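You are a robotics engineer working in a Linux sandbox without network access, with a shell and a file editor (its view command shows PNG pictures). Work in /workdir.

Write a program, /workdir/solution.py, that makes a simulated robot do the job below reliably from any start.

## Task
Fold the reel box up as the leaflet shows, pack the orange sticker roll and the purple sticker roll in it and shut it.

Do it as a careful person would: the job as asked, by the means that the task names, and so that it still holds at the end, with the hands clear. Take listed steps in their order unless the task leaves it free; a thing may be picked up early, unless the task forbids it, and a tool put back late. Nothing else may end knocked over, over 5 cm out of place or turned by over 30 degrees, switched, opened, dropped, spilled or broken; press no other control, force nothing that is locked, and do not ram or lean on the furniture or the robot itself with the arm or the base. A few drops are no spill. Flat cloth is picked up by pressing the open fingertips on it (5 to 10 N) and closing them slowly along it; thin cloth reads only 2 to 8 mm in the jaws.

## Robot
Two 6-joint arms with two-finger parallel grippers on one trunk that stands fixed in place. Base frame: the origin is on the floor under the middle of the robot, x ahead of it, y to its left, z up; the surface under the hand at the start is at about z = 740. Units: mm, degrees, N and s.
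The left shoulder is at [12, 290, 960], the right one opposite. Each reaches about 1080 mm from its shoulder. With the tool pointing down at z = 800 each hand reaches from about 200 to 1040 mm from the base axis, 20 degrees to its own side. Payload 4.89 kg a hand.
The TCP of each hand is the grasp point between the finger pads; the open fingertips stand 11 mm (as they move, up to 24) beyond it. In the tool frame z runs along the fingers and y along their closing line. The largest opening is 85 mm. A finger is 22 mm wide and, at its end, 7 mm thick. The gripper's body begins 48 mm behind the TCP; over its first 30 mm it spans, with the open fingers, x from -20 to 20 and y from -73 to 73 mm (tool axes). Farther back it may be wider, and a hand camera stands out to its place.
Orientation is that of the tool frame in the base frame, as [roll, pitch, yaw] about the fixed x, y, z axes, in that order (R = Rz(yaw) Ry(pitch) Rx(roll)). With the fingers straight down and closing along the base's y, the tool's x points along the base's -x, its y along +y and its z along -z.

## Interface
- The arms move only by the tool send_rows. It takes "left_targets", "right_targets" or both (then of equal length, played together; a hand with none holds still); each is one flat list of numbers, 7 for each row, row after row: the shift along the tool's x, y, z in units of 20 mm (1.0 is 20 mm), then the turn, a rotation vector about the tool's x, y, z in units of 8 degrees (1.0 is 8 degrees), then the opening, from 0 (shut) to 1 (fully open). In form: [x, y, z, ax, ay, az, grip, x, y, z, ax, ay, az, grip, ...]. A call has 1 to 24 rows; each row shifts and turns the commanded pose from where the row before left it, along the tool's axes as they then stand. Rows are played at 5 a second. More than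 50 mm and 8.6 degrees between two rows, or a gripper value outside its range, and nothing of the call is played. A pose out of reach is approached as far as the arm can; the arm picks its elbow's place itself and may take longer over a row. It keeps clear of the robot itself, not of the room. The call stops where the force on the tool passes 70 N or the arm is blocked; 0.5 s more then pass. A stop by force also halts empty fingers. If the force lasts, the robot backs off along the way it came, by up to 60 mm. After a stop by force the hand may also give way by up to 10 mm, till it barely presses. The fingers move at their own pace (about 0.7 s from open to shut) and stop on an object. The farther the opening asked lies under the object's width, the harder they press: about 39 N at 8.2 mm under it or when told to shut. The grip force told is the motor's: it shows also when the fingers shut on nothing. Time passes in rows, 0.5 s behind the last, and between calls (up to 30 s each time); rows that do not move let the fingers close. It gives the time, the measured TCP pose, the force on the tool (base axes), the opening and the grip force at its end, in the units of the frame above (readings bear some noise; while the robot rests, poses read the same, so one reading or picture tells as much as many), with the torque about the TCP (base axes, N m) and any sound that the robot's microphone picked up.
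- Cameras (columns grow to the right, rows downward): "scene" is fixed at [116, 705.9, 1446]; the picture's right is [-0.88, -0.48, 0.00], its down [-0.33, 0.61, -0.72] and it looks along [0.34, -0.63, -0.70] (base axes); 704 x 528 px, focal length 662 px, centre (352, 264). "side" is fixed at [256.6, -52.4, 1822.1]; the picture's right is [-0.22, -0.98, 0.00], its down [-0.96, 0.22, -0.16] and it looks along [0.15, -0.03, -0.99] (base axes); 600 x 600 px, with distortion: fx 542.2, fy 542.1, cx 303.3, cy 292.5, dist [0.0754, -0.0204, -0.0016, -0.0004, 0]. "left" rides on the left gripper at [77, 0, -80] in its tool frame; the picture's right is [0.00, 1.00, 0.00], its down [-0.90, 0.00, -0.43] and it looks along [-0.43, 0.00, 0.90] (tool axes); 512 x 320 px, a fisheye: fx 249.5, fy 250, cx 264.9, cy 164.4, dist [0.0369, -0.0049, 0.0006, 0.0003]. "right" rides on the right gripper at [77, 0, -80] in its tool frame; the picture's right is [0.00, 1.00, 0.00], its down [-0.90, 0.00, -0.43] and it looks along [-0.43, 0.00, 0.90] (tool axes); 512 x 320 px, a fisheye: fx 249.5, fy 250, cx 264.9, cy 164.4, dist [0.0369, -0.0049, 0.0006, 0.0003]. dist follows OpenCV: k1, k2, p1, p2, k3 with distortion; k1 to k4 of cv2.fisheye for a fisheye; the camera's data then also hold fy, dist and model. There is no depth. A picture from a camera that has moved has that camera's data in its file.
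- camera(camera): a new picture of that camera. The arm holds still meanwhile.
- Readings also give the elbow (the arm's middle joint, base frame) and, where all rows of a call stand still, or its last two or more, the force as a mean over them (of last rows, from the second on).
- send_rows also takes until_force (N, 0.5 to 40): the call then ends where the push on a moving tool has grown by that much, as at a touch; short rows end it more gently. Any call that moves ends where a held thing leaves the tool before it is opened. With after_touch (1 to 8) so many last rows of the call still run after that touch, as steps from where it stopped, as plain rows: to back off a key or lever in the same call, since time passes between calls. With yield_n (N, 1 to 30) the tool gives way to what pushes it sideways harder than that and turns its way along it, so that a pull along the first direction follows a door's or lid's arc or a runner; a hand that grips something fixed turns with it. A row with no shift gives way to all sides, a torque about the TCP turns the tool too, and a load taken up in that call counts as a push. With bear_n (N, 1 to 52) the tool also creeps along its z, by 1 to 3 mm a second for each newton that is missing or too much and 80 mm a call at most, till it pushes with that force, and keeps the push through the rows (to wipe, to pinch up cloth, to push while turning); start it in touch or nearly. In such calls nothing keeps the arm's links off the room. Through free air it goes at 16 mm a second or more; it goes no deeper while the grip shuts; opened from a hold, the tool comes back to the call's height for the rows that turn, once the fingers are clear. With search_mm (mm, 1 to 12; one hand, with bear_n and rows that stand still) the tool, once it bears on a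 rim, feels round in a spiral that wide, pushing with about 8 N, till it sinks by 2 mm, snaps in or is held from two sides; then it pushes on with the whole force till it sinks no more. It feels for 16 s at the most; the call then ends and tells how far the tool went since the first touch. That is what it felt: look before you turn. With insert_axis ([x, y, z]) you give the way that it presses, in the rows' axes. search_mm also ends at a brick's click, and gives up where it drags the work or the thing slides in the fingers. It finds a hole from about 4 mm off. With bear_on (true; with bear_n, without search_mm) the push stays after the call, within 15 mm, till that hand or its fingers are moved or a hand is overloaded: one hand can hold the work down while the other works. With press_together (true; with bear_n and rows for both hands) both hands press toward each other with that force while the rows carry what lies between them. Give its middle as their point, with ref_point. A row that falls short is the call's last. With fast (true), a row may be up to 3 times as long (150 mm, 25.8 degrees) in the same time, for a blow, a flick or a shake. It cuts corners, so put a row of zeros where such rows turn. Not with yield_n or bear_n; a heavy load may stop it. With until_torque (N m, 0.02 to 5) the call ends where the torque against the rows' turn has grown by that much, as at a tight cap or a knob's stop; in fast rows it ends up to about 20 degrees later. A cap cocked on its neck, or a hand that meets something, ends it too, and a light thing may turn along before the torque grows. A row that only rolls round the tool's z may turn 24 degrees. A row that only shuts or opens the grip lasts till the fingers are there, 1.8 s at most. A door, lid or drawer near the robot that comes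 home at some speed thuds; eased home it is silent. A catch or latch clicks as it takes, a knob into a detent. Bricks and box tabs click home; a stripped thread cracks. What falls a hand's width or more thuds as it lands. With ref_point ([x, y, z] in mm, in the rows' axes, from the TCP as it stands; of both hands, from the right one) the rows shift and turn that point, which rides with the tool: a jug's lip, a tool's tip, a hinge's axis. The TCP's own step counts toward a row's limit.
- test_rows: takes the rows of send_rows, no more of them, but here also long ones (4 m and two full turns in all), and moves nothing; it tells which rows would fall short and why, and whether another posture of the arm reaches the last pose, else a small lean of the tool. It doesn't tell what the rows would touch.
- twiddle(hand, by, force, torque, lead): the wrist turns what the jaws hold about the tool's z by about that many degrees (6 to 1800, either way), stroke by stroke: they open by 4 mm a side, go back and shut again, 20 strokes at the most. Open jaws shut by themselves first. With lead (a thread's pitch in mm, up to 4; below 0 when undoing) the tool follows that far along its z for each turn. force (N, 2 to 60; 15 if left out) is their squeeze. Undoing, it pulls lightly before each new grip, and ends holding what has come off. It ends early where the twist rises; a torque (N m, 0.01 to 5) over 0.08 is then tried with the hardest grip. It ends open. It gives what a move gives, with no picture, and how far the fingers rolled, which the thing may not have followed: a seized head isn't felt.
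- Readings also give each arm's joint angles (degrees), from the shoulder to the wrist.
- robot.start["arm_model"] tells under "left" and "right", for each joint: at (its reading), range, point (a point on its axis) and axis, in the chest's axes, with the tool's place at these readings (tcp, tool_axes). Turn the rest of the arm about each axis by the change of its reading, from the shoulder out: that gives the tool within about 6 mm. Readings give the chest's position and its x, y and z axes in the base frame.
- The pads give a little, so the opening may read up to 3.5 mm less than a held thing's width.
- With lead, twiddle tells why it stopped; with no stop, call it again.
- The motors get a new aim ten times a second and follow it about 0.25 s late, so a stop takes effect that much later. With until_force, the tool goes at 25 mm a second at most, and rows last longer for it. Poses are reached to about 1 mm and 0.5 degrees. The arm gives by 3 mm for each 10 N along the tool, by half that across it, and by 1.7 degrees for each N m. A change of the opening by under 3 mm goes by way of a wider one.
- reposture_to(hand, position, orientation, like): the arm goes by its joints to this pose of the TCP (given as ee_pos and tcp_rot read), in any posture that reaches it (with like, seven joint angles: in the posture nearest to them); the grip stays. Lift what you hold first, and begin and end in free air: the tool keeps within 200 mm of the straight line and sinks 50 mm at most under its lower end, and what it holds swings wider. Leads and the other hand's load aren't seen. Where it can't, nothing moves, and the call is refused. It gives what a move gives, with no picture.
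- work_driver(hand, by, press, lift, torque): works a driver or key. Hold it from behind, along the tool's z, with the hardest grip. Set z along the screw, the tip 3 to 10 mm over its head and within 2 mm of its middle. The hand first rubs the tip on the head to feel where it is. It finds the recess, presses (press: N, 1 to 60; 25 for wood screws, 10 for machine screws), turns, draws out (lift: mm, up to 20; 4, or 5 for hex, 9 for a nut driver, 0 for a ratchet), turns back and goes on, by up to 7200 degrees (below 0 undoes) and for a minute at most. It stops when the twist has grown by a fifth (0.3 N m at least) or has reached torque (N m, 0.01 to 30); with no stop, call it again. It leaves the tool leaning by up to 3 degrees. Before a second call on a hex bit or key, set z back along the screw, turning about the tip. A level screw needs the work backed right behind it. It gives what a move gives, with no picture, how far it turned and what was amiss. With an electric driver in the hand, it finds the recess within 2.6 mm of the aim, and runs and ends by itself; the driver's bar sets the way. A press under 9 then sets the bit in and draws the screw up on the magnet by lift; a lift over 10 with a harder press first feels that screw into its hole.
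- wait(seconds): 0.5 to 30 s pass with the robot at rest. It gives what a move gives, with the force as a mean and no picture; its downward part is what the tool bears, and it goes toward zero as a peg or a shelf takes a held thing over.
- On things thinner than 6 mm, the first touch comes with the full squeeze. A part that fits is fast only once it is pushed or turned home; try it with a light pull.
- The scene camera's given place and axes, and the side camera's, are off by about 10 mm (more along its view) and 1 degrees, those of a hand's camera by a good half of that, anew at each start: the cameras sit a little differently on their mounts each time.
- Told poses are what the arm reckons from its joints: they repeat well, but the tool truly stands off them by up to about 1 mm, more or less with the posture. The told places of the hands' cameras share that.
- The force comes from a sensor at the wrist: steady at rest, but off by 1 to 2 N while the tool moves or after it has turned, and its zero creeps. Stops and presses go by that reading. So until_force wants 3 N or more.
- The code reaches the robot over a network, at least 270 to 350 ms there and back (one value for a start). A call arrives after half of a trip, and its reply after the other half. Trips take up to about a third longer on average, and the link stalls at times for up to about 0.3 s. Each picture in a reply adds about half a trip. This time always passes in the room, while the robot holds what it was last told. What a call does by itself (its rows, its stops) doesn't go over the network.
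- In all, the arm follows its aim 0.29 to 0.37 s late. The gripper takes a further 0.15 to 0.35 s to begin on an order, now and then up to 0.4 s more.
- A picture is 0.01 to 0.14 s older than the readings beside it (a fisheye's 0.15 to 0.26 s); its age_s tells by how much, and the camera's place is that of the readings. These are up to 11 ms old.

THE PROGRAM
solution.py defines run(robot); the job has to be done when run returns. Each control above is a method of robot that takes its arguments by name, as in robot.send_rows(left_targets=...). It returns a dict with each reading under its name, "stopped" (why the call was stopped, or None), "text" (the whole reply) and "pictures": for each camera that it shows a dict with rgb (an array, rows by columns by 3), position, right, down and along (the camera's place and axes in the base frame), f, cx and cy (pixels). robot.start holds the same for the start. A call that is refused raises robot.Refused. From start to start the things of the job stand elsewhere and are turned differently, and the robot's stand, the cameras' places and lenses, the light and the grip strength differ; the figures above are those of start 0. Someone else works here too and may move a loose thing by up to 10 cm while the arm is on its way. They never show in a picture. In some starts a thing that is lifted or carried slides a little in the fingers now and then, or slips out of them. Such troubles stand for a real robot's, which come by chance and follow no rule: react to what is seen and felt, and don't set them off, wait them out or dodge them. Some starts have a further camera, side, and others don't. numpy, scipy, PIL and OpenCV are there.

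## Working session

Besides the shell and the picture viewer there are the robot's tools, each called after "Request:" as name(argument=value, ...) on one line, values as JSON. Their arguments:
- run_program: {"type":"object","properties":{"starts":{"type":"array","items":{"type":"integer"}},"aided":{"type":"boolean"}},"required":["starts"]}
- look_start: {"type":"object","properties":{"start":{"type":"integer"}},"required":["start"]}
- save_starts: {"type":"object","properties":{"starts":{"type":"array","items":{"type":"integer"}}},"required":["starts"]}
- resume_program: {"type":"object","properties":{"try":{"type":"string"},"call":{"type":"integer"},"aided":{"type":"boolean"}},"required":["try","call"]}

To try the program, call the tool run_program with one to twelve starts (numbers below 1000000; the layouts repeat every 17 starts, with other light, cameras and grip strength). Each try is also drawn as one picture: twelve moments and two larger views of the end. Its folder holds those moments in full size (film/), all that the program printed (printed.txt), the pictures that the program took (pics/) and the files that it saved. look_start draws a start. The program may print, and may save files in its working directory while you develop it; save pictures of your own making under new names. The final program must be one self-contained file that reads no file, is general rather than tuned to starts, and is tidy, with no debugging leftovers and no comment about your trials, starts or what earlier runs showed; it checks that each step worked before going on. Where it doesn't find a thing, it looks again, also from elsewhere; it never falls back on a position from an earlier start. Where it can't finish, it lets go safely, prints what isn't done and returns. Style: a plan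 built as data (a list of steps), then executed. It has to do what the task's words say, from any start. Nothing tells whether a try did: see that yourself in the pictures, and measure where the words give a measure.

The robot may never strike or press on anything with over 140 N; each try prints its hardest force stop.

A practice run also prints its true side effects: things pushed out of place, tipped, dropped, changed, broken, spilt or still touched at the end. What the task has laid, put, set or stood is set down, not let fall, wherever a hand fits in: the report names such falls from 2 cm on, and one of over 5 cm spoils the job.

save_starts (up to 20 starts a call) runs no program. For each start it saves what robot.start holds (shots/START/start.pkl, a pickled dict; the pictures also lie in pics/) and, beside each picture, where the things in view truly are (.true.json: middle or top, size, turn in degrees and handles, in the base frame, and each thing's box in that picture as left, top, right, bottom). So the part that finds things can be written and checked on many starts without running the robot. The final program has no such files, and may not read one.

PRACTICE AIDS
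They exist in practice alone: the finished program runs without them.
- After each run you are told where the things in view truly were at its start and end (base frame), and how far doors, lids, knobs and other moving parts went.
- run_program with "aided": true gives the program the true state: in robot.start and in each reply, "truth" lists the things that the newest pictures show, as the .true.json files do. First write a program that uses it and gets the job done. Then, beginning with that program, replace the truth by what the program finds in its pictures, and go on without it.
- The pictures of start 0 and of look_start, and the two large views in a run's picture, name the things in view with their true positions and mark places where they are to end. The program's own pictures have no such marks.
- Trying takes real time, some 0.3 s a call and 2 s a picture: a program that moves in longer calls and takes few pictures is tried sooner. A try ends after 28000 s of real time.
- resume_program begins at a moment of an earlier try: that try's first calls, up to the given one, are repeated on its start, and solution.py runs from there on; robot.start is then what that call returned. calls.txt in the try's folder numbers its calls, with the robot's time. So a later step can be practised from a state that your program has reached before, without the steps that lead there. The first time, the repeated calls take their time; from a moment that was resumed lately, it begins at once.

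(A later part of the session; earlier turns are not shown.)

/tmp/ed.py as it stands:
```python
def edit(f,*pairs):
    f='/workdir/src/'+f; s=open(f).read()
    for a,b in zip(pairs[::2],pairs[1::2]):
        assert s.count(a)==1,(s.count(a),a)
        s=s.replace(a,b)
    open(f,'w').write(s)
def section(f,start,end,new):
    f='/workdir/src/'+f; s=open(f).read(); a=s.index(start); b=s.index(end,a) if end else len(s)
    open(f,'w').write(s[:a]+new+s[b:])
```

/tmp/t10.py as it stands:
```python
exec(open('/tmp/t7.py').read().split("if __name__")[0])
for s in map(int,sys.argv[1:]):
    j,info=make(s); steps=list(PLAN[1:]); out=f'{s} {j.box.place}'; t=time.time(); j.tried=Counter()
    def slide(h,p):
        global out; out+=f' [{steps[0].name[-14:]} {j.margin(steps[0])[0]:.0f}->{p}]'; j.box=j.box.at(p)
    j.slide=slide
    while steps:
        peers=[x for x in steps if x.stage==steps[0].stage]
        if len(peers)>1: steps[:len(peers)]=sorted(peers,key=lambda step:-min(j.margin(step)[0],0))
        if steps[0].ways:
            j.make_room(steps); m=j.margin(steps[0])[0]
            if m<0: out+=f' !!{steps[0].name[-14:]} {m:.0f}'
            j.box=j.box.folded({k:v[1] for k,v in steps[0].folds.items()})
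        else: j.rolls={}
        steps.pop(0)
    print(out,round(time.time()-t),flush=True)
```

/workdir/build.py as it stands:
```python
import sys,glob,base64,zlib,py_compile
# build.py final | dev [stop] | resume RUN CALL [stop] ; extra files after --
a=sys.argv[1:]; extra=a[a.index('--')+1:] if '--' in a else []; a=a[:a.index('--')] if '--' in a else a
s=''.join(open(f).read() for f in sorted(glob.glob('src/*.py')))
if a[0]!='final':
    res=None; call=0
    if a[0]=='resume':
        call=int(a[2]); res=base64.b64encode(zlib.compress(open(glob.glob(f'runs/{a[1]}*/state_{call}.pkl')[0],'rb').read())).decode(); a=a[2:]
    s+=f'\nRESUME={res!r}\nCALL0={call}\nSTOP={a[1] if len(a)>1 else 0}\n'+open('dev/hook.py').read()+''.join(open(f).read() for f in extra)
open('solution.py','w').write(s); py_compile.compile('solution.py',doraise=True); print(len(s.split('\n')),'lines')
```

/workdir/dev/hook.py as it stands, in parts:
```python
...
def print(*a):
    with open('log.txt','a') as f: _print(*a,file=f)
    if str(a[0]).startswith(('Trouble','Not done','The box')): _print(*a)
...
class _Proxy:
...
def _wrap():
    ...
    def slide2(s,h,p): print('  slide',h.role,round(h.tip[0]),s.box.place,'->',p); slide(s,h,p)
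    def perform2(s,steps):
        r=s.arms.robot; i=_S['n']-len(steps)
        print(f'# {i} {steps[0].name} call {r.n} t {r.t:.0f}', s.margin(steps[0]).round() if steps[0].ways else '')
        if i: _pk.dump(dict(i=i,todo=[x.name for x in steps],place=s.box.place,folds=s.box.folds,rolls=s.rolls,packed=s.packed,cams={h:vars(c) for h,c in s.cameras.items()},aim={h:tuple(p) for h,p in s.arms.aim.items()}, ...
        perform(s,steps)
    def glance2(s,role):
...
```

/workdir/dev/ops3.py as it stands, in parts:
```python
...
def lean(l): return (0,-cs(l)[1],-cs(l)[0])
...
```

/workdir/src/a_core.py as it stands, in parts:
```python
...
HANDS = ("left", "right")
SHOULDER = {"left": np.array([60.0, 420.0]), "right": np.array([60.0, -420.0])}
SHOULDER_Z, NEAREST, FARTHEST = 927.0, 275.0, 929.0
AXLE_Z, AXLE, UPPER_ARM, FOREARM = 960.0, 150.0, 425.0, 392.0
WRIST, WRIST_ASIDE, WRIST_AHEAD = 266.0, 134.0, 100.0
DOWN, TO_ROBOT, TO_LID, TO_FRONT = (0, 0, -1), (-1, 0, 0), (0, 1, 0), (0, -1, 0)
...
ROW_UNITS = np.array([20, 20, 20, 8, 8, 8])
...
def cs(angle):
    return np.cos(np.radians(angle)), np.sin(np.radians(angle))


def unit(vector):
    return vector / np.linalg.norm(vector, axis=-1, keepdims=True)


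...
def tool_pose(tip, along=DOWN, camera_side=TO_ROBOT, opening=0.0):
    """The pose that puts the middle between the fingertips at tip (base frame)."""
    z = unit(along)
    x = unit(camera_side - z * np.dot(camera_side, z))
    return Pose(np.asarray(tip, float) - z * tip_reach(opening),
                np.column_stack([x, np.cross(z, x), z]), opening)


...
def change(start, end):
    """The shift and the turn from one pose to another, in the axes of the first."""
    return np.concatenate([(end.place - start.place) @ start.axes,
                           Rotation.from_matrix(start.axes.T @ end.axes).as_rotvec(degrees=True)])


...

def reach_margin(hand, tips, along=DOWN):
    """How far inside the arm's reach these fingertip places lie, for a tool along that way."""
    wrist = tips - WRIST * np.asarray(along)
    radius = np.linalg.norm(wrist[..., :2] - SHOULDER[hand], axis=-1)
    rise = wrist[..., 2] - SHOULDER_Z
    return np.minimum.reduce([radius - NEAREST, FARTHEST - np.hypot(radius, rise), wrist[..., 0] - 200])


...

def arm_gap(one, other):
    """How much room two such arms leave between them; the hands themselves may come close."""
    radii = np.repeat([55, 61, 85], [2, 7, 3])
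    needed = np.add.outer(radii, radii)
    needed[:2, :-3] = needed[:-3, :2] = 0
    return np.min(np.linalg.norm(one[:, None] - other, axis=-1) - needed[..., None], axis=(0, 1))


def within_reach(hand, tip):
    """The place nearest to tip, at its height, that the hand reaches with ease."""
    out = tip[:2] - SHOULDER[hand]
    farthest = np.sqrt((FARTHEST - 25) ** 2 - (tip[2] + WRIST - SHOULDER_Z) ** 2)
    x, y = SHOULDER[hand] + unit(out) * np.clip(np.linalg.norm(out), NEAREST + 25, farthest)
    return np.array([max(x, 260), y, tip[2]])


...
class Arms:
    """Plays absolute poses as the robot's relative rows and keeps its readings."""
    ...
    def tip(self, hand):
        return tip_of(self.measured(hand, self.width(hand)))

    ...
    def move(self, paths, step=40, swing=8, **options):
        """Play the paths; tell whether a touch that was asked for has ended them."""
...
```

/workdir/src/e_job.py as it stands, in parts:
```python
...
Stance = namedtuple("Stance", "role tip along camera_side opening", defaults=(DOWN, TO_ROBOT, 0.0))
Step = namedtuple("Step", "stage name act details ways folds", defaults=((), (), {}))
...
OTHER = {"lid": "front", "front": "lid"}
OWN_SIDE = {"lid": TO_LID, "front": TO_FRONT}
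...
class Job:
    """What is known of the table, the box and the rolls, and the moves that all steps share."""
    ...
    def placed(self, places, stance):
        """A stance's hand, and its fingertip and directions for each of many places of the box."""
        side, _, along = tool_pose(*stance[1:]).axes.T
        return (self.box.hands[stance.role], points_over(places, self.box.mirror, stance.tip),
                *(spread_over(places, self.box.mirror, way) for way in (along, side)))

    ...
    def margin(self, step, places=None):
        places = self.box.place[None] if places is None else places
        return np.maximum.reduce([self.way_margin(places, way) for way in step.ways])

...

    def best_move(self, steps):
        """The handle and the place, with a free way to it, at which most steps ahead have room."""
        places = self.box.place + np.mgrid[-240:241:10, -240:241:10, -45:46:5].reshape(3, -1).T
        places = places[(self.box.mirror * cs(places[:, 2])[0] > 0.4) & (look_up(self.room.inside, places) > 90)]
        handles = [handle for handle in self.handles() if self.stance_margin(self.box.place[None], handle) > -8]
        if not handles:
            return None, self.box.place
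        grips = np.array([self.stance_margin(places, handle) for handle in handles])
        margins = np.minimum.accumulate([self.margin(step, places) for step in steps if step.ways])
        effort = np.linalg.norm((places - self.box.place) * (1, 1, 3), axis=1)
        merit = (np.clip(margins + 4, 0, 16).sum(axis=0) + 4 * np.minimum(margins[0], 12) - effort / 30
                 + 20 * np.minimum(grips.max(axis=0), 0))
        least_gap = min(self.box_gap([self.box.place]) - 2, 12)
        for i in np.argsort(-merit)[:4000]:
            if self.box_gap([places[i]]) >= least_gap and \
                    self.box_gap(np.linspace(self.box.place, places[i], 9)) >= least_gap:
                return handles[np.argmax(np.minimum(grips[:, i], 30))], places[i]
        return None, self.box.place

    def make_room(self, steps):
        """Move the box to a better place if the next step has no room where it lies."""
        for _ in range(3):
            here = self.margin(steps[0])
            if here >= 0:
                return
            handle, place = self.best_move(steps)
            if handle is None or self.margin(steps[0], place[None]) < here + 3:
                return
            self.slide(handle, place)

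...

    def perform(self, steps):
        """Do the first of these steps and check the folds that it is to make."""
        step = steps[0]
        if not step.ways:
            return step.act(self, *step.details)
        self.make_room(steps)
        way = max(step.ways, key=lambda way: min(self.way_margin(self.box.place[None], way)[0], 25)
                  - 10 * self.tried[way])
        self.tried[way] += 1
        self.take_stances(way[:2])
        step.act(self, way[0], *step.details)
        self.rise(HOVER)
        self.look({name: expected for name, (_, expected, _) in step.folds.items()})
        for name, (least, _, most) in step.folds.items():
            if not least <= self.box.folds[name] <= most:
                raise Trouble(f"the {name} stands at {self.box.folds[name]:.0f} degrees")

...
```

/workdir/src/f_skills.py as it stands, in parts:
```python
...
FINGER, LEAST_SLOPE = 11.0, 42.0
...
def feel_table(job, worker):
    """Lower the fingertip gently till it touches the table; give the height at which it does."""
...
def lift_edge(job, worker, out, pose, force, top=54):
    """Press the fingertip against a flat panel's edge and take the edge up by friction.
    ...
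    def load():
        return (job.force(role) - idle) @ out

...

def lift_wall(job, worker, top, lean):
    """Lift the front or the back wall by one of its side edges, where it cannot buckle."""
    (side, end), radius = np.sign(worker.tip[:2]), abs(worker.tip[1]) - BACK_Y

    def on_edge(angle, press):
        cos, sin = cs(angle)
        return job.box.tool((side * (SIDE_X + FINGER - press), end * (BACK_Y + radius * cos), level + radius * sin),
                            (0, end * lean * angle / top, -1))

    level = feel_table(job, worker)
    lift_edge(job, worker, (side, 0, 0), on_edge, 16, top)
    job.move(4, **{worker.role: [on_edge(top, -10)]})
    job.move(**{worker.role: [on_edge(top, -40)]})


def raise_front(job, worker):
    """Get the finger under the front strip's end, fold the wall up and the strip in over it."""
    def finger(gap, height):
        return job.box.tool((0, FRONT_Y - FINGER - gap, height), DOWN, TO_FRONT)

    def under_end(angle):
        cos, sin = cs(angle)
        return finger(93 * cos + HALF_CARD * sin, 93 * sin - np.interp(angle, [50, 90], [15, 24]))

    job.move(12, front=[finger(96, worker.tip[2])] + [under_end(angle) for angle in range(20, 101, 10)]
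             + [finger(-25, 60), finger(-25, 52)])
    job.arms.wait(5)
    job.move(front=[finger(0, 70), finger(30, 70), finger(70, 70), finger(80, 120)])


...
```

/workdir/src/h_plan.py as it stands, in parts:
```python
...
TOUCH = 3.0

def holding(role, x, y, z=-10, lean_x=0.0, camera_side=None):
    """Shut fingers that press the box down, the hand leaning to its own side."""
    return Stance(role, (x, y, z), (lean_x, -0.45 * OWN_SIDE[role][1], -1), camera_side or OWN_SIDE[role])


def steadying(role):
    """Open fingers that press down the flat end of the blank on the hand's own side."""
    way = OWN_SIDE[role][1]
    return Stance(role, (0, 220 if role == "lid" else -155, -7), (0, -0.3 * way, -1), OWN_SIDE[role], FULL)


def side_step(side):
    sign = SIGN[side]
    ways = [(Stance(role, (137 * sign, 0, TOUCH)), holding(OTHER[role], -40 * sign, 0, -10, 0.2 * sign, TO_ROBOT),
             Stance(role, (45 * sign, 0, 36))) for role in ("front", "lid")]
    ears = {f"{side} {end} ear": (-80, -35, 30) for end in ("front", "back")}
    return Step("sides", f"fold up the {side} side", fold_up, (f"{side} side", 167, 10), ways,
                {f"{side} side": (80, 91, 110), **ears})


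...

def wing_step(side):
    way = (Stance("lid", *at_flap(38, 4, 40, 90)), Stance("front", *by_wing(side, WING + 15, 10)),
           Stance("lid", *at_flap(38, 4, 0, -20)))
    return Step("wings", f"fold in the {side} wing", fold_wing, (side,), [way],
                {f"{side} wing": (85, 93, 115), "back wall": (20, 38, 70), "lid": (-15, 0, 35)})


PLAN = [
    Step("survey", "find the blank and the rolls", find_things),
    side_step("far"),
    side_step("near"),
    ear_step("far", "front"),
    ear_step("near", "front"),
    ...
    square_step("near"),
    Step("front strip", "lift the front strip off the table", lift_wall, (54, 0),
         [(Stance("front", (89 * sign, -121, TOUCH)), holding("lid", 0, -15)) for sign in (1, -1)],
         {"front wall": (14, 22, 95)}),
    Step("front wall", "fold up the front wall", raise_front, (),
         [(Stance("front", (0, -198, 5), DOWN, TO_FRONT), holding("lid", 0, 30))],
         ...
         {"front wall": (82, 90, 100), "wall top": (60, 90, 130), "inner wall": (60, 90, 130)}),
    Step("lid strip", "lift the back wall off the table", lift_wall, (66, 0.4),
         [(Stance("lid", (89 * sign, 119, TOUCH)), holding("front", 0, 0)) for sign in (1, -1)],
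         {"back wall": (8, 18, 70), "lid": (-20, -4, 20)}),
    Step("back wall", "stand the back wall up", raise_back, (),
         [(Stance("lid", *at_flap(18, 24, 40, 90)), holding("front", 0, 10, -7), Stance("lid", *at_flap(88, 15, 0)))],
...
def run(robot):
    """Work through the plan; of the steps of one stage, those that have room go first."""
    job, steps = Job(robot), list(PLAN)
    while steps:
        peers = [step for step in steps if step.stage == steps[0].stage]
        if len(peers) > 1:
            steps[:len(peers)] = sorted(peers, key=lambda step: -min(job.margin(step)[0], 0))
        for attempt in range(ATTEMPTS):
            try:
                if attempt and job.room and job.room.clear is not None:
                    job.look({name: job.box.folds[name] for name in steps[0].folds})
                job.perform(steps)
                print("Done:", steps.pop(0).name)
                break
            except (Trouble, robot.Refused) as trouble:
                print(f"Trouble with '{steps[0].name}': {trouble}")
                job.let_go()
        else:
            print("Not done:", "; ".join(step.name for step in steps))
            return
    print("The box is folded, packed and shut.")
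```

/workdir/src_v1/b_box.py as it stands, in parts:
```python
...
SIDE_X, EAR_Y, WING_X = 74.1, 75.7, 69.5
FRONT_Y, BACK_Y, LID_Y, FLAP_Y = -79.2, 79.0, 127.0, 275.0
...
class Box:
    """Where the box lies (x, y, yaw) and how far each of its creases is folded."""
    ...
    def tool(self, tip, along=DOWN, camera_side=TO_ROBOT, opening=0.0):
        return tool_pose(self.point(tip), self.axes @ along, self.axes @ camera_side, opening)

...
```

```bash
cd /workdir && python3 - <<'E'
exec(open('/tmp/ed.py').read())
section('a_core.py','def reach_margin','def arm_gap','''def arm_joints(hand, tips, along):
    """The shoulder, the wrist's bend, its middle and the elbow's axis, for a tool along that way at tips."""
    side, wrist = 1 if hand == "left" else -1, tips - WRIST * np.asarray(along)
    x, y = (wrist[..., :2] - SHOULDER[hand]).T
    heading = np.arctan2(y, x) + side * np.arcsin(WRIST_ASIDE / np.maximum(np.hypot(x, y), WRIST_ASIDE))
    across = np.stack([-np.sin(heading), np.cos(heading), 0 * heading], axis=-1)
    shoulder = (*SHOULDER[hand], SHOULDER_Z) - side * WRIST_ASIDE * across
    return shoulder, wrist - WRIST_AHEAD * unit(np.cross(along, across)), wrist, across


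def reach_margin(hand, tips, along):
    """How far inside the arm's reach these fingertip places lie, for a tool along that way."""
    shoulder, bend, wrist, _ = arm_joints(hand, tips, along)
    return np.min([np.linalg.norm(wrist[..., :2] - SHOULDER[hand], axis=-1) - NEAREST, wrist[..., 0] - 200,
                   UPPER_ARM + FOREARM - np.linalg.norm(bend - shoulder, axis=-1)], axis=0)


def arm_line(hand, tips, along, camera_side):
    """Points along an arm for each of many tool poses: two on the hand, then the wrist, three on the upper arm."""
    shoulder, bend, wrist, across = arm_joints(hand, tips, along)
    outward = across if hand == "left" else -across
    length = np.linalg.norm(bend - shoulder, axis=1, keepdims=True)
    cos = np.minimum((UPPER_ARM ** 2 - FOREARM ** 2 + length ** 2) / (2 * length * UPPER_ARM), 1)
    to_elbow = unit(bend - shoulder) * cos + np.cross(unit(bend - shoulder), across) * np.sqrt(1 - cos ** 2)
    forearm = bend + WRIST_ASIDE * outward
    return np.array([tips - 104 * along, tips - 104 * along + 60 * camera_side, wrist + 60 * along,
                     *np.linspace(wrist, bend, 3), *np.linspace(bend, forearm, 3)[1:],
                     forearm - 70 * np.cross(across, (0, 0, 1)),
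                     *(shoulder - 16 * outward + reach * to_elbow for reach in (0, 100, 200))])


''')
edit('a_core.py',"SHOULDER_Z, NEAREST, FARTHEST = 927.0, 275.0, 929.0\nAXLE_Z, AXLE, UPPER_ARM, FOREARM = 960.0, 150.0, 425.0, 392.0\n","SHOULDER_Z, UPPER_ARM, FOREARM, NEAREST = 960.0, 425.0, 392.0, 275.0\n",
"    farthest = np.sqrt((FARTHEST - 25) ** 2 - (tip[2] + WRIST - SHOULDER_Z) ** 2)\n","    farthest = np.sqrt((UPPER_ARM + FOREARM - 20) ** 2 - (tip[2] + WRIST - SHOULDER_Z) ** 2) + WRIST_AHEAD\n")
section('f_skills.py','def lift_wall','def raise_front','''def at_wall_edge(side, end, angle, press=0.0, level=0.0):
    """A fingertip at a side edge of the front or the back wall, leaning out of the wall's way as that rises."""
    cos, sin = cs(angle)
    return (side * (SIDE_X + FINGER - press), end * (BACK_Y + 41 * cos), level + 41 * sin), (0, end * angle / 300, -1)


def lift_wall(job, worker, top):
    """Lift the front or the back wall by one of its side edges, where it cannot buckle."""
    side, end = np.sign(worker.tip[:2])

    def on_edge(angle, press):
        return job.box.tool(*at_wall_edge(side, end, angle, press, level))

    level = feel_table(job, worker)
    lift_edge(job, worker, (side, 0, 0), on_edge, 19, top)
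    job.move(10, **{worker.role: [on_edge(top, -40)]})


''')
section('h_plan.py','def holding','def steadying','''def holding(role, x, y, z=-10, lean=(0, 0.45), camera_side=None):
    """Shut fingers that press the box down, the hand leaning to its own side."""
    return Stance(role, (x, y, z), (lean[0], -lean[1] * OWN_SIDE[role][1], -1), camera_side or OWN_SIDE[role])


''')
edit('h_plan.py',"-10, 0.2 * sign, TO_ROBOT)","-10, (0.2 * sign, 0.45), TO_ROBOT)",
"def wing_step(side):",'''def lift_step(wall, role, top, folds):
    end = OWN_SIDE[role][1]
    ways = [(Stance(role, *at_wall_edge(sign, end, 0, -4, TOUCH)),
             holding(OTHER[role], -20 * sign, 45 * end, -10, (0.2 * sign, 0.3)),
             Stance(role, *at_wall_edge(sign, end, top))) for sign in (1, -1)]
    return Step(wall, f"lift the {wall} off the table", lift_wall, (top,), ways, folds)


def wing_step(side):''')
section('h_plan.py','    Step("front strip"','    Step("front wall"','''    lift_step("front wall", "front", 54, {"front wall": (14, 22, 95)}),
''')
section('h_plan.py','    Step("lid strip"','    Step("back wall"','''    lift_step("back wall", "lid", 66, {"back wall": (8, 18, 70), "lid": (-20, -3, 20)}),
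''')
edit('h_plan.py','return Step(wall, f"lift','return Step("lifting", f"lift',"job.perform(steps)","job.perform(steps, 12 * attempt)")
edit('e_job.py',"def best_move(self, steps):","def best_move(self, steps, spare):",
"        margins = np.minimum.accumulate([self.margin(step, places) for step in steps if step.ways])\n",
"        margins = np.minimum.accumulate([self.margin(steps[0], places) - spare]\n                                        + [self.margin(step, places) for step in steps[1:] if step.ways])\n",
"    def make_room(self, steps):\n        \"\"\"Move the box to a better place if the next step has no room where it lies.\"\"\"","    def make_room(self, steps, spare):\n        \"\"\"Move the box to a better place if the next step has not this much room to spare where it lies.\"\"\"",
"if here >= 0:","if here >= spare:","self.best_move(steps)","self.best_move(steps, spare)",
"def perform(self, steps):","def perform(self, steps, spare):","self.make_room(steps)","self.make_room(steps, spare)")
s=open('dev/hook.py').read().replace("def perform2(s,steps):","def perform2(s,steps,*a):").replace("        perform(s,steps)","        perform(s,steps,*a)"); open('dev/hook.py','w').write(s)
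E
sed -i 's/j.make_room(steps)/j.make_room(steps,0)/' /tmp/t10.py; sed -i 's/PLAN\[2:\])/PLAN[2:],0)/' /tmp/t7.py
cat > dev/cal2.py <<'E'

def run(robot):
    rng=np.random.default_rng(1); A=Arms(robot); j=Job(robot); out=[]
    stances=[(st.name,s) for st in PLAN for w in st.ways for s in w]
    while len(out)<400:
        j.box=Box((rng.uniform(300,800),rng.uniform(-50,330),rng.uniform(-50,35)+180*(rng.random()<.1)))
        name,s=stances[rng.integers(len(stances))]; P=j.box.place[None]
        h,tips,along,_=j.placed(P,s); m=reach_margin(h,tips,along)[0]
        if not -10<m<(45 if len(out)%4 else 300): continue
        sh,be,wr,_=arm_joints(h,tips,along)
        p=j.box.tool(*s[1:]); p0=p._replace(place=p.place+(0,0,1)); o=HANDS[h=='left']; q=tool_pose((450,650 if o=='left' else -650,1100))
        T={h+'_targets':[float(v) for a,b in ((A.aim[h],p0),(p0,p)) for v in (*change(a,b)/ROW_UNITS,0)],o+'_targets':[float(v) for v in (*change(A.aim[o],q)/ROW_UNITS,0,0,0,0,0,0,0,0)]}
        out.append((name,s.role,h,j.box.place.tolist(),float(m),float(np.linalg.norm(be-sh)),wr[0].tolist(),robot.test_rows(**T)['text']))
    _pk.dump(out,open('cal.pkl','wb'))
E
python3 build.py dev -- dev/cal2.py; (python3 /tmp/t10.py 0 1 2 3 4 5 6 7 8 > /tmp/o1 &  python3 /tmp/t10.py 9 10 11 12 13 14 15 16 > /tmp/o2; wait); cat /tmp/o1 /tmp/o2
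```

```text
1466 lines
0 [329.  63. -16.] [ the near side -14->[389.  83.  -6.]] 9
1 [403. 109.   8.] 0
2 [644. 143.  30.] [ far front ear -14->[584.  83.  20.]] 5
3 [506. 256.   5.] [n the far wing -27->[486. 246.  -5.]] 1
4 [730. 169. -62.] [ far front ear -39->[650. 119. -27.]] 3
5 [696. 158. -41.] [e back wall up -121->[646. 128. -26.]] 2
6 [ 727.   91. -169.] [e far back ear -11->[ 707.   71. -169.]] 6
7 [437.  64.   9.] 0
8 [511. 233. -12.] 0
9 [406. 164.  23.] [ near back ear -16->[456. 164.  18.]] 7
10 [392. 135.  26.] [ far front ear -86->[422. 125.  12.]] 6
11 [397. 118. -10.] [p the far side -4->[377.  88. -14.]] [ the near wing -3->[387.  78. -20.]] 10
12 [433. 136. -18.] [e far back ear -28->[433. 126.   7.]] 7
13 [349. 150. -12.] [near front ear -10->[399.  90. -12.]] 7
14 [409. 242. -14.] [ the near side -27->[419. 102.   1.]] 8
15 [427. 147.  -8.] [ the near wing -2->[437. 137.  -8.]] 1
16 [402. 170. -25.] [e far back ear -5->[402. 100.   5.]] 5
```

Request:
run_program(starts=[13], aided=true)

```text
start 13: the program ran to its end; ended at 123 s after 400 calls; force stops 0; side effects: none; picture: runs/056_start13/film.png
truly, at the start (base frame, mm): reel box middle [349.0, 150.0, 741.0], turned -12.0 degrees; sticker roll middle [357.0, -207.0, 750.0], turned 62.0 degrees; reel box inside top [350.0, 151.0, 743.0], turned -12.0 degrees; sticker roll middle [677.0, -59.0, 750.0], turned -40.0 degrees; leaflet middle [756.0, 256.0, 873.0], turned -87.0 degrees; reel box right lid wing middle [478.0, 331.0, 741.0], turned to 0.0 degrees (shut 90.0, open 0.0); reel box lid flap middle [411.0, 438.0, 741.0], turned to 0.0 degrees (shut 90.0, open 0.0); reel box right back ear middle [467.0, 229.0, 741.0], turned to 0.0 degrees (shut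 90.0, open 0.0); reel box lid middle [392.0, 346.0, 741.0], turned to 0.0 degrees (shut 90.0, open 0.0); reel box right front ear middle [423.0, 26.0, 741.0], turned to -0.0 degrees (shut 90.0, open 0.0)
truly, at the end (base frame, mm): reel box middle [349.0, 150.0, 741.0], turned -12.0 degrees; sticker roll middle [357.0, -207.0, 750.0], turned 62.0 degrees; reel box inside top [350.0, 151.0, 743.0], turned -12.0 degrees; sticker roll middle [677.0, -59.0, 750.0], turned -40.0 degrees; leaflet middle [756.0, 256.0, 873.0], turned -87.0 degrees; reel box right lid wing middle [478.0, 331.0, 741.0], turned to 0.0 degrees (shut 90.0, open 0.0); reel box lid flap middle [411.0, 438.0, 741.0], turned to 0.0 degrees (shut 90.0, open 0.0); reel box right back ear middle [467.0, 229.0, 741.0], turned to 0.0 degrees (shut 90.0, open 0.0); reel box lid middle [392.0, 346.0, 741.0], turned to 0.0 degrees (shut 90.0, open 0.0); reel box right front ear middle [423.0, 26.0, 741.0], turned to -0.0 degrees (shut 90.0, open 0.0)
truly, parts that move: reel box right lid wing turns from 90 (shut) to 0 (open) degrees: 0 at the start, 0 to 0 on the way, 0 at the end; reel box lid flap turns from 90 (shut) to 0 (open) degrees: 0 at the start, 0 to 0 on the way, 0 at the end; reel box right back ear turns from 90 (shut) to 0 (open) degrees: 0 at the start, 0 to 0 on the way, 0 at the end; reel box lid turns from 90 (shut) to 0 (open) degrees: 0 at the start, 0 to 0 on the way, 0 at the end; reel box right front ear turns from 90 (shut) to 0 (open) degrees: -0 at the start, -0 to -0 on the way, -0 at the end
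```

```bash
cd /workdir && cat > /tmp/t11.py <<'E'
import pickle,numpy as np,collections,glob,re
o=pickle.load(open(sorted(glob.glob('runs/*/cal.pkl'))[-1],'rb'))
bad=np.array(['every row' not in x[-1] for x in o]); m=np.array([x[4] for x in o])
print([(lo,int((bad&(m>=lo)&(m<hi)).sum()),int(((m>=lo)&(m<hi)).sum())) for lo,hi in zip([-10,0,5,12,20,30,45],[0,5,12,20,30,45,300])])
for x,b in sorted(zip(o,bad),key=lambda e:-e[0][4]):
    if b and x[4]>6: print(x[0][-16:],x[1],x[2],np.round(x[3]),round(x[4]),round(x[5]),np.round(x[6]),re.sub(r'.*?\(row \d: ','',x[-1],1).replace(' (1 is at the shoulder)','')[:70])
E
python3 /tmp/t11.py | head -40
```

```text
[(-10, 25, 55), (0, 4, 21), (5, 0, 26), (12, 1, 56), (20, 1, 62), (30, 3, 92), (45, 1, 88)]
ll off the table front right [367. 279. -36.] 65 629 [ 265.  284. 1035.] the arm would meet the other arm; short by 68.0 mm and 4.0 degrees; an
he near back ear front right [416. 270. -17.] 45 772 [ 329.  417. 1031.] the arm would meet the other arm; short by 9.0 mm and 0.0 degrees; ano
he near back ear front right [347. 295.  14.] 44 732 [ 244.  399. 1031.] the arm would meet the other arm; short by 45.0 mm and 0.0 degrees; an
he near back ear front right [340. 284. -25.] 36 781 [ 274.  442. 1031.] the arm would meet the other arm; short by 28.0 mm and 0.0 degrees; an
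he near back ear front right [361. 310. -14.] 27 790 [ 267.  453. 1031.] the arm would meet the other arm; short by 32.0 mm and 0.0 degrees; an
he near back ear front right [323. 317.  18.] 12 740 [ 212.  413. 1031.] the arm would meet the other arm; short by 173.0 mm and 4.0 degrees; n/tmp/t11.py:6: DeprecationWarning: 'count' is passed as positional argument
  if b and x[4]>6: print(x[0][-16:],x[1],x[2],np.round(x[3]),round(x[4]),round(x[5]),np.round(x[6]),re.sub(r'.*?\(row \d: ','',x[-1],1).replace(' (1 is at the shoulder)','')[:70])
```

```bash
cd /workdir && python3 build.py dev
```

```text
1452 lines
```

Request:
run_program(starts=[39,40,34,45,38], aided=true)

```text
start 39: the program ran to its end; ended at 1160 s after 574 calls; force stops 0; side effects: none; picture: runs/057_start39/film.png
truly, at the start (base frame, mm): reel box middle [696.0, 158.0, 741.0], turned -41.0 degrees; sticker roll middle [451.0, 8.0, 750.0], turned 138.0 degrees; reel box inside top [697.0, 159.0, 743.0], turned -41.0 degrees; sticker roll middle [745.0, -85.0, 750.0], turned -108.0 degrees; reel box left side middle [622.0, 222.0, 741.0], turned to -0.0 degrees (shut 90.0, open 0.0); reel box left back ear middle [689.0, 300.0, 741.0], turned to 0.0 degrees (shut 90.0, open 0.0); reel box left front ear middle [553.0, 143.0, 741.0], turned to -0.0 degrees (shut 90.0, open 0.0); reel box back wall middle [764.0, 236.0, 741.0], turned to -0.0 degrees (shut 90.0, open 0.0); reel box left lid wing middle [764.0, 370.0, 741.0], turned to 0.0 degrees (shut 90.0, open 0.0); reel box front wall middle [629.0, 80.0, 741.0], turned to -0.0 degrees (shut 90.0, open 0.0); reel box wall top middle [611.0, 59.0, 741.0], turned to -0.0 degrees (shut 90.0, open 0.0); reel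 box lid middle [828.0, 310.0, 741.0], turned to 0.0 degrees (shut 90.0, open 0.0); reel box inner wall middle [593.0, 39.0, 741.0], turned to 0.0 degrees (shut 90.0, open 0.0); reel box right side middle [770.0, 94.0, 741.0], turned to -0.0 degrees (shut 90.0, open 0.0); reel box right back ear middle [838.0, 171.0, 741.0], turned to 0.0 degrees (shut 90.0, open 0.0); reel box right front ear middle [702.0, 14.0, 741.0], turned to -0.0 degrees (shut 90.0, open 0.0)
truly, at the end (base frame, mm): reel box middle [539.0, -141.0, 741.0], turned -22.0 degrees; sticker roll middle [563.0, -151.0, 753.0], turned 116.0 degrees; reel box inside top [540.0, -140.0, 743.0], turned -22.0 degrees; sticker roll middle [503.0, -121.0, 753.0], turned -130.0 degrees; reel box lid flap middle [631.0, 84.0, 871.0], turned to 50.4 degrees (shut 90.0, open 0.0); reel box right lid wing middle [667.0, -8.0, 828.0], turned to 95.2 degrees (shut 90.0, open 0.0); reel box left lid wing middle [541.0, 44.0, 827.0], turned to 96.1 degrees (shut 90.0, open 0.0); reel box lid middle [607.0, 25.0, 811.0], turned to -1.2 degrees (shut 90.0, open 0.0); reel box inner wall middle [482.0, -282.0, 771.0], turned to 0.2 degrees (shut 90.0, open 0.0); reel box right back ear middle [610.0, -89.0, 765.0], turned to 91.2 degrees (shut 90.0, open 0.0); reel box left back ear middle [525.0, -54.0, 765.0], turned to 90.3 degrees (shut 90.0, open 0.0); reel box back wall middle [576.0, -50.0, 755.0], turned to 35.2 degrees (shut 90.0, open 0.0); reel box wall top middle [491.0, -259.0, 761.0], turned to -0.1 degrees (shut 90.0, open 0.0); reel box right side middle [607.0, -169.0, 766.0], turned to 91.9 degrees (shut 90.0, open 0.0); reel box left side middle [471.0, -114.0, 766.0], turned to 91.8 degrees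 (shut 90.0, open 0.0); reel box front wall middle [501.0, -235.0, 750.0], turned to 21.7 degrees (shut 90.0, open 0.0)
truly, parts that move: reel box left side turns from 90 (shut) to 0 (open) degrees: -0 at the start, -0 to 159.8 on the way, 91.8 at the end; reel box left back ear turns from 90 (shut) to 0 (open) degrees: 0 at the start, -75.4 to 157.8 on the way, 90.3 at the end; reel box left front ear turns from 90 (shut) to 0 (open) degrees: -0 at the start, -75.4 to 161.7 on the way, 93.7 at the end; reel box back wall turns from 90 (shut) to 0 (open) degrees: -0 at the start, -0 to 87.9 on the way, 35.2 at the end; reel box left lid wing turns from 90 (shut) to 0 (open) degrees: 0 at the start, -1.1 to 161.7 on the way, 96.1 at the end; reel box front wall turns from 90 (shut) to 0 (open) degrees: -0 at the start, -0.4 to 51.7 on the way, 21.7 at the end; reel box wall top turns from 90 (shut) to 0 (open) degrees: -0 at the start, -0.2 to 1.3 on the way, -0.1 at the end; reel box lid turns from 90 (shut) to 0 (open) degrees: 0 at the start, -3.7 to 4.9 on the way, -1.2 at the end
Trouble with 'pack the orange roll': the box has moved
Trouble with 'shut the lid': the back wall stands at 34 degrees
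Trouble with 'shut the lid': the back wall stands at 29 degrees
Trouble with 'shut the lid': the back wall stands at 25 degrees
Trouble with 'shut the lid': the back wall stands at 26 degrees
Trouble with 'shut the lid': the back wall stands at 26 degrees
Not done: shut the lid

start 40: the program ran to its end; ended at 1004 s after 516 calls; force stops 0; side effects: none; picture: runs/057_start40/film.png
truly, at the start (base frame, mm): reel box middle [727.0, 91.0, 741.0], turned -169.0 degrees; sticker roll middle [533.0, 25.0, 750.0], turned 76.0 degrees; reel box inside top [727.0, 90.0, 743.0], turned -169.0 degrees; sticker roll middle [595.0, -106.0, 750.0], turned 57.0 degrees; reel box right lid wing middle [678.0, -126.0, 741.0], turned to 0.0 degrees (shut 90.0, open 0.0); reel box right back ear middle [650.0, -28.0, 741.0], turned to 0.0 degrees (shut 90.0, open 0.0); reel box lid middle [764.0, -106.0, 741.0], turned to 0.0 degrees (shut 90.0, open 0.0); reel box right side middle [630.0, 73.0, 741.0], turned to -0.0 degrees (shut 90.0, open 0.0); reel box right front ear middle [611.0, 177.0, 741.0], turned to -0.0 degrees (shut 90.0, open 0.0); reel box lid flap middle [781.0, -198.0, 741.0], turned to 0.0 degrees (shut 90.0, open 0.0); reel box back wall middle [746.0, -10.0, 741.0], turned to -0.0 degrees (shut 90.0, open 0.0); reel box wall top middle [703.0, 220.0, 741.0], turned to -0.0 degrees (shut 90.0, open 0.0); reel box front wall middle [708.0, 193.0, 741.0], turned to -0.0 degrees (shut 90.0, open 0.0); reel box inner wall middle [698.0, 246.0, 741.0], turned to 0.0 degrees (shut 90.0, open 0.0); reel box left lid wing middle [851.0, -93.0, 741.0], turned to 0.0 degrees (shut 90.0, open 0.0); reel box left back ear middle [842.0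, 9.0, 741.0], turned to 0.0 degrees (shut 90.0, open 0.0)
truly, at the end (base frame, mm): reel box middle [578.0, 343.0, 741.0], turned -176.0 degrees; sticker roll middle [605.0, 343.0, 753.0], turned 79.0 degrees; reel box inside top [578.0, 341.0, 743.0], turned -176.0 degrees; sticker roll middle [540.0, 339.0, 753.0], turned 61.0 degrees; reel box right lid wing middle [522.0, 175.0, 836.0], turned to 97.0 degrees (shut 90.0, open 0.0); reel box left lid wing middle [657.0, 185.0, 836.0], turned to 96.6 degrees (shut 90.0, open 0.0); reel box lid flap middle [594.0, 116.0, 887.0], turned to 53.2 degrees (shut 90.0, open 0.0); reel box lid middle [590.0, 171.0, 820.0], turned to -0.1 degrees (shut 90.0, open 0.0); reel box right back ear middle [537.0, 264.0, 765.0], turned to 90.3 degrees (shut 90.0, open 0.0); reel box right side middle [504.0, 338.0, 766.0], turned to 90.7 degrees (shut 90.0, open 0.0); reel box left back ear middle [629.0, 270.0, 765.0], turned to 89.0 degrees (shut 90.0, open 0.0); reel box left side middle [651.0, 348.0, 766.0], turned to 91.9 degrees (shut 90.0, open 0.0); reel box back wall middle [585.0, 246.0, 757.0], turned to 40.2 degrees (shut 90.0, open 0.0); reel box right front ear middle [528.0, 415.0, 765.0], turned to 91.1 degrees (shut 90.0, open 0.0); reel box left front ear middle [616.0, 423.0, 765.0], turned to 87.9 degrees (shut 90.0, open 0.0); reel box front wall middle [570.0, 444.0, 750.0], turned to 21.3 degrees (shut 90.0, open 0.0)
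truly, parts that move: reel box right lid wing turns from 90 (shut) to 0 (open) degrees: 0 at the start, -0.2 to 163.2 on the way, 97 at the end; reel box right back ear turns from 90 (shut) to 0 (open) degrees: 0 at the start, -70.9 to 157.5 on the way, 90.3 at the end; reel box lid turns from 90 (shut) to 0 (open) degrees: 0 at the start, -2.6 to 5.1 on the way, -0.1 at the end; reel box right side turns from 90 (shut) to 0 (open) degrees: -0 at the start, -0 to 158.4 on the way, 90.7 at the end; reel box right front ear turns from 90 (shut) to 0 (open) degrees: -0 at the start, -70.9 to 159.5 on the way, 91.1 at the end; reel box lid flap turns from 90 (shut) to 0 (open) degrees: 0 at the start, 0 to 94.2 on the way, 53.2 at the end; reel box back wall turns from 90 (shut) to 0 (open) degrees: -0 at the start, -0.1 to 88.6 on the way, 40.2 at the end; reel box wall top turns from 90 (shut) to 0 (open) degrees: -0 at the start, -0.3 to 1.3 on the way, -0.2 at the end
Trouble with 'shut the lid': the back wall stands at 42 degrees
Trouble with 'shut the lid': the back wall stands at 48 degrees
Trouble with 'shut the lid': the box has moved
Trouble with 'shut the lid': the box has moved
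Trouble with 'shut the lid': the box has moved
Not done: shut the lid

start 34: the program ran to its end; ended at 1138 s after 583 calls; force stops 0; side effects: none; picture: runs/057_start34/film.png
truly, at the start (base frame, mm): reel box middle [329.0, 63.0, 741.0], turned -17.0 degrees; sticker roll middle [436.0, -152.0, 750.0], turned -94.0 degrees; reel box inside top [329.0, 65.0, 743.0], turned -17.0 degrees; sticker roll middle [472.0, -287.0, 750.0], turned -150.0 degrees; leaflet middle [707.0, 197.0, 873.0], turned -108.0 degrees; reel box right back ear middle [452.0, 134.0, 741.0], turned to 0.0 degrees (shut 90.0, open 0.0); reel box right side middle [423.0, 35.0, 741.0], turned to -0.0 degrees (shut 90.0, open 0.0); reel box right lid wing middle [471.0, 234.0, 741.0], turned to 0.0 degrees (shut 90.0, open 0.0); reel box back wall middle [358.0, 162.0, 741.0], turned to -0.0 degrees (shut 90.0, open 0.0); reel box lid middle [386.0, 256.0, 741.0], turned to 0.0 degrees (shut 90.0, open 0.0); reel box right front ear middle [393.0, -65.0, 741.0], turned to -0.0 degrees (shut 90.0, open 0.0); reel box lid flap middle [413.0, 346.0, 741.0], turned to 0.0 degrees (shut 90.0, open 0.0); reel box front wall middle [299.0, -36.0, 741.0], turned to -0.0 degrees (shut 90.0, open 0.0); reel box left back ear middle [264.0, 190.0, 741.0], turned to 0.0 degrees (shut 90.0, open 0.0); reel box wall top middle [292.0, -62.0, 741.0], turned to -0.0 degrees (shut 90.0, open 0.0); reel box left lid wing middle [303.0, 284.0, 741.0], turned to 0.0 degrees (shut 90.0, open 0.0)
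truly, at the end (base frame, mm): reel box middle [314.0, -56.0, 741.0], turned -20.0 degrees; sticker roll middle [342.0, -63.0, 753.0], turned -114.0 degrees; reel box inside top [314.0, -54.0, 743.0], turned -20.0 degrees; sticker roll middle [280.0, -41.0, 753.0], turned -170.0 degrees; reel box lid flap middle [391.0, 157.0, 889.0], turned to 53.5 degrees (shut 90.0, open 0.0); reel box right lid wing middle [433.0, 73.0, 837.0], turned to 94.9 degrees (shut 90.0, open 0.0); reel box left lid wing middle [306.0, 120.0, 837.0], turned to 96.6 degrees (shut 90.0, open 0.0); reel box lid middle [372.0, 106.0, 821.0], turned to 0.2 degrees (shut 90.0, open 0.0); reel box right back ear middle [383.0, 0.0, 765.0], turned to 89.4 degrees (shut 90.0, open 0.0); reel box left back ear middle [296.0, 31.0, 765.0], turned to 91.0 degrees (shut 90.0, open 0.0); reel box back wall middle [347.0, 36.0, 757.0], turned to 40.8 degrees (shut 90.0, open 0.0); reel box right side middle [383.0, -81.0, 766.0], turned to 91.9 degrees (shut 90.0, open 0.0); reel box left side middle [245.0, -30.0, 766.0], turned to 91.5 degrees (shut 90.0, open 0.0); reel box right front ear middle [329.0, -141.0, 765.0], turned to 90.6 degrees (shut 90.0, open 0.0); reel box left front ear middle [247.0, -110.0, 765.0], turned to 92.5 degrees (shut 90.0, open 0.0); reel box front wall middle [279.0, -151.0, 750.0], turned to 21.0 degrees (shut 90.0, open 0.0)
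truly, parts that move: reel box right back ear turns from 90 (shut) to 0 (open) degrees: 0 at the start, -75 to 156 on the way, 89.4 at the end; reel box right side turns from 90 (shut) to 0 (open) degrees: -0 at the start, -0 to 159.7 on the way, 91.9 at the end; reel box right lid wing turns from 90 (shut) to 0 (open) degrees: 0 at the start, 0 to 159.7 on the way, 94.9 at the end; reel box back wall turns from 90 (shut) to 0 (open) degrees: -0 at the start, -0.1 to 88 on the way, 40.8 at the end; reel box lid turns from 90 (shut) to 0 (open) degrees: 0 at the start, -2.5 to 5.3 on the way, 0.2 at the end; reel box right front ear turns from 90 (shut) to 0 (open) degrees: -0 at the start, -75 to 158.2 on the way, 90.6 at the end; reel box lid flap turns from 90 (shut) to 0 (open) degrees: 0 at the start, 0 to 94.5 on the way, 53.5 at the end; reel box front wall turns from 90 (shut) to 0 (open) degrees: -0 at the start, -0.5 to 50.3 on the way, 21 at the end
Trouble with 'pack the orange roll': the box has moved
Trouble with 'shut the lid': the box does not look as it should
Trouble with 'shut the lid': the box does not look as it should
Trouble with 'shut the lid': the box does not look as it should
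Trouble with 'shut the lid': the box does not look as it should
Trouble with 'shut the lid': the box does not look as it should
Not done: shut the lid

start 45: the program ran to its end; ended at 1051 s after 574 calls; force stops 0; side effects: none; picture: runs/057_start45/film.png
truly, at the start (base frame, mm): reel box middle [397.0, 118.0, 741.0], turned -9.0 degrees; sticker roll middle [419.0, -134.0, 750.0], turned 21.0 degrees; reel box inside top [397.0, 119.0, 743.0], turned -9.0 degrees; sticker roll middle [613.0, -18.0, 750.0], turned 22.0 degrees; leaflet middle [705.0, 260.0, 873.0], turned -100.0 degrees; reel box right lid wing middle [517.0, 305.0, 741.0], turned to 0.0 degrees (shut 90.0, open 0.0); reel box right back ear middle [510.0, 203.0, 741.0], turned to 0.0 degrees (shut 90.0, open 0.0); reel box lid middle [430.0, 316.0, 741.0], turned to 0.0 degrees (shut 90.0, open 0.0); reel box right side middle [494.0, 101.0, 741.0], turned to -0.0 degrees (shut 90.0, open 0.0); reel box back wall middle [414.0, 219.0, 741.0], turned to -0.0 degrees (shut 90.0, open 0.0); reel box right front ear middle [476.0, -2.0, 741.0], turned to -0.0 degrees (shut 90.0, open 0.0); reel box lid flap middle [445.0, 408.0, 741.0], turned to 0.0 degrees (shut 90.0, open 0.0); reel box inner wall middle [371.0, -38.0, 741.0], turned to 0.0 degrees (shut 90.0, open 0.0); reel box wall top middle [375.0, -11.0, 741.0], turned to -0.0 degrees (shut 90.0, open 0.0); reel box front wall middle [380.0, 16.0, 741.0], turned to -0.0 degrees (shut 90.0, open 0.0); reel box left lid wing middle [344.0, 334.0, 741.0], turned to 0.0 degrees (shut 90.0, open 0.0)
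truly, at the end (base frame, mm): reel box middle [400.0, -257.0, 741.0], turned -1.0 degrees; sticker roll middle [428.0, -249.0, 753.0], turned 19.0 degrees; reel box inside top [400.0, -255.0, 743.0], turned -1.0 degrees; sticker roll middle [362.0, -253.0, 753.0], turned -9.0 degrees; reel box lid flap middle [405.0, -31.0, 889.0], turned to 53.3 degrees (shut 90.0, open 0.0); reel box right lid wing middle [471.0, -96.0, 837.0], turned to 95.1 degrees (shut 90.0, open 0.0); reel box left lid wing middle [336.0, -93.0, 837.0], turned to 96.3 degrees (shut 90.0, open 0.0); reel box lid middle [404.0, -85.0, 821.0], turned to 0.2 degrees (shut 90.0, open 0.0); reel box right back ear middle [448.0, -182.0, 765.0], turned to 89.8 degrees (shut 90.0, open 0.0); reel box left back ear middle [355.0, -180.0, 765.0], turned to 90.3 degrees (shut 90.0, open 0.0); reel box back wall middle [402.0, -160.0, 757.0], turned to 40.6 degrees (shut 90.0, open 0.0); reel box inner wall middle [397.0, -413.0, 759.0], turned to -1.4 degrees (shut 90.0, open 0.0); reel box right side middle [473.0, -259.0, 766.0], turned to 91.9 degrees (shut 90.0, open 0.0); reel box left side middle [327.0, -255.0, 766.0], turned to 91.8 degrees (shut 90.0, open 0.0); reel box wall top middle [397.0, -386.0, 754.0], turned to -1.3 degrees (shut 90.0, open 0.0); reel box right front ear middle [442.0, -333.0, 765.0], turned to 90.3 degrees (shut 90.0, open 0.0)
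truly, parts that move: reel box right lid wing turns from 90 (shut) to 0 (open) degrees: 0 at the start, 0 to 160.1 on the way, 95.1 at the end; reel box right back ear turns from 90 (shut) to 0 (open) degrees: 0 at the start, -73.9 to 157.1 on the way, 89.8 at the end; reel box lid turns from 90 (shut) to 0 (open) degrees: 0 at the start, -2.8 to 5.1 on the way, 0.2 at the end; reel box right side turns from 90 (shut) to 0 (open) degrees: -0 at the start, -0 to 159.4 on the way, 91.9 at the end; reel box back wall turns from 90 (shut) to 0 (open) degrees: -0 at the start, -0.2 to 87.9 on the way, 40.6 at the end; reel box right front ear turns from 90 (shut) to 0 (open) degrees: -0 at the start, -74 to 158.5 on the way, 90.3 at the end; reel box lid flap turns from 90 (shut) to 0 (open) degrees: 0 at the start, 0 to 94.3 on the way, 53.3 at the end; reel box inner wall turns from 90 (shut) to 0 (open) degrees: 0 at the start, -2.1 to 0.8 on the way, -1.4 at the end
Trouble with 'shut the lid': the back wall stands at 41 degrees
Trouble with 'shut the lid': the box does not look as it should
Trouble with 'shut the lid': the box does not look as it should
Trouble with 'shut the lid': the box does not look as it should
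Trouble with 'shut the lid': the box does not look as it should
Not done: shut the lid

start 38: the program ran to its end; ended at 996 s after 476 calls; force stops 1, the hardest at 109 N; side effects: sticker roll a was dropped, not set down; sticker roll was let fall 5 cm into its place; picture: runs/057_start38/film.png
truly, at the start (base frame, mm): reel box middle [730.0, 169.0, 741.0], turned -62.0 degrees; sticker roll middle [498.0, -54.0, 750.0], turned 141.0 degrees; reel box inside top [731.0, 170.0, 743.0], turned -62.0 degrees; sticker roll middle [636.0, -109.0, 750.0], turned 105.0 degrees; reel box left front ear middle [591.0, 205.0, 741.0], turned to -0.0 degrees (shut 90.0, open 0.0); reel box left side middle [683.0, 256.0, 741.0], turned to -0.0 degrees (shut 90.0, open 0.0); reel box left back ear middle [773.0, 304.0, 741.0], turned to 0.0 degrees (shut 90.0, open 0.0); reel box front wall middle [639.0, 120.0, 741.0], turned to -0.0 degrees (shut 90.0, open 0.0); reel box wall top middle [615.0, 107.0, 741.0], turned to -0.0 degrees (shut 90.0, open 0.0); reel box inner wall middle [591.0, 94.0, 741.0], turned to 0.0 degrees (shut 90.0, open 0.0); reel box right front ear middle [684.0, 33.0, 741.0], turned to -0.0 degrees (shut 90.0, open 0.0); reel box back wall middle [821.0, 218.0, 741.0], turned to -0.0 degrees (shut 90.0, open 0.0); reel box left lid wing middle [868.0, 344.0, 741.0], turned to 0.0 degrees (shut 90.0, open 0.0); reel box right side middle [777.0, 83.0, 741.0], turned to -0.0 degrees (shut 90.0, open 0.0); leaflet middle [980.0, -30.0, 873.0], turned -131.0 degrees; reel box lid middle [907.0, 265.0, 741.0], turned to 0.0 degrees (shut 90.0, open 0.0)
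truly, at the end (base frame, mm): reel box middle [842.0, 374.0, 741.0], turned -37.0 degrees; sticker roll middle [817.0, -198.0, 750.0], turned -138.0 degrees; reel box inside top [843.0, 375.0, 743.0], turned -37.0 degrees; sticker roll middle [636.0, -109.0, 750.0], turned 105.0 degrees; leaflet middle [991.0, -86.0, 873.0], turned -110.0 degrees
truly, parts that move: reel box left front ear turns from 90 (shut) to 0 (open) degrees: -0 at the start, -74.8 to 168.8 on the way, 95.7 at the end; reel box left side turns from 90 (shut) to 0 (open) degrees: -0 at the start, -0 to 159.6 on the way, 91.7 at the end; reel box left back ear turns from 90 (shut) to 0 (open) degrees: 0 at the start, -74.8 to 159.5 on the way, 90.8 at the end; reel box front wall turns from 90 (shut) to 0 (open) degrees: -0 at the start, -0.5 to 50.2 on the way, 19.2 at the end; reel box wall top turns from 90 (shut) to 0 (open) degrees: -0 at the start, -0.4 to -0 on the way, -0.4 at the end; reel box inner wall turns from 90 (shut) to 0 (open) degrees: 0 at the start, -0.1 to 0.4 on the way, -0.1 at the end; reel box right front ear turns from 90 (shut) to 0 (open) degrees: -0 at the start, -71.5 to 157.5 on the way, 90.8 at the end; reel box back wall turns from 90 (shut) to 0 (open) degrees: -0 at the start, -0.9 to 87.9 on the way, 36 at the end
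Trouble with 'pack the orange roll': the box has moved
Trouble with 'pack the orange roll': the box has moved
Trouble with 'pack the orange roll': the box has moved
Trouble with 'pack the orange roll': the box has moved
Trouble with 'pack the orange roll': stopped in row 21 (right hand): the force on the tool passed its limit at 109 N (the readings are from after the stop); the commanded pose is now the measured one
Not done: pack the orange roll; pack the purple roll; shut the lid
```

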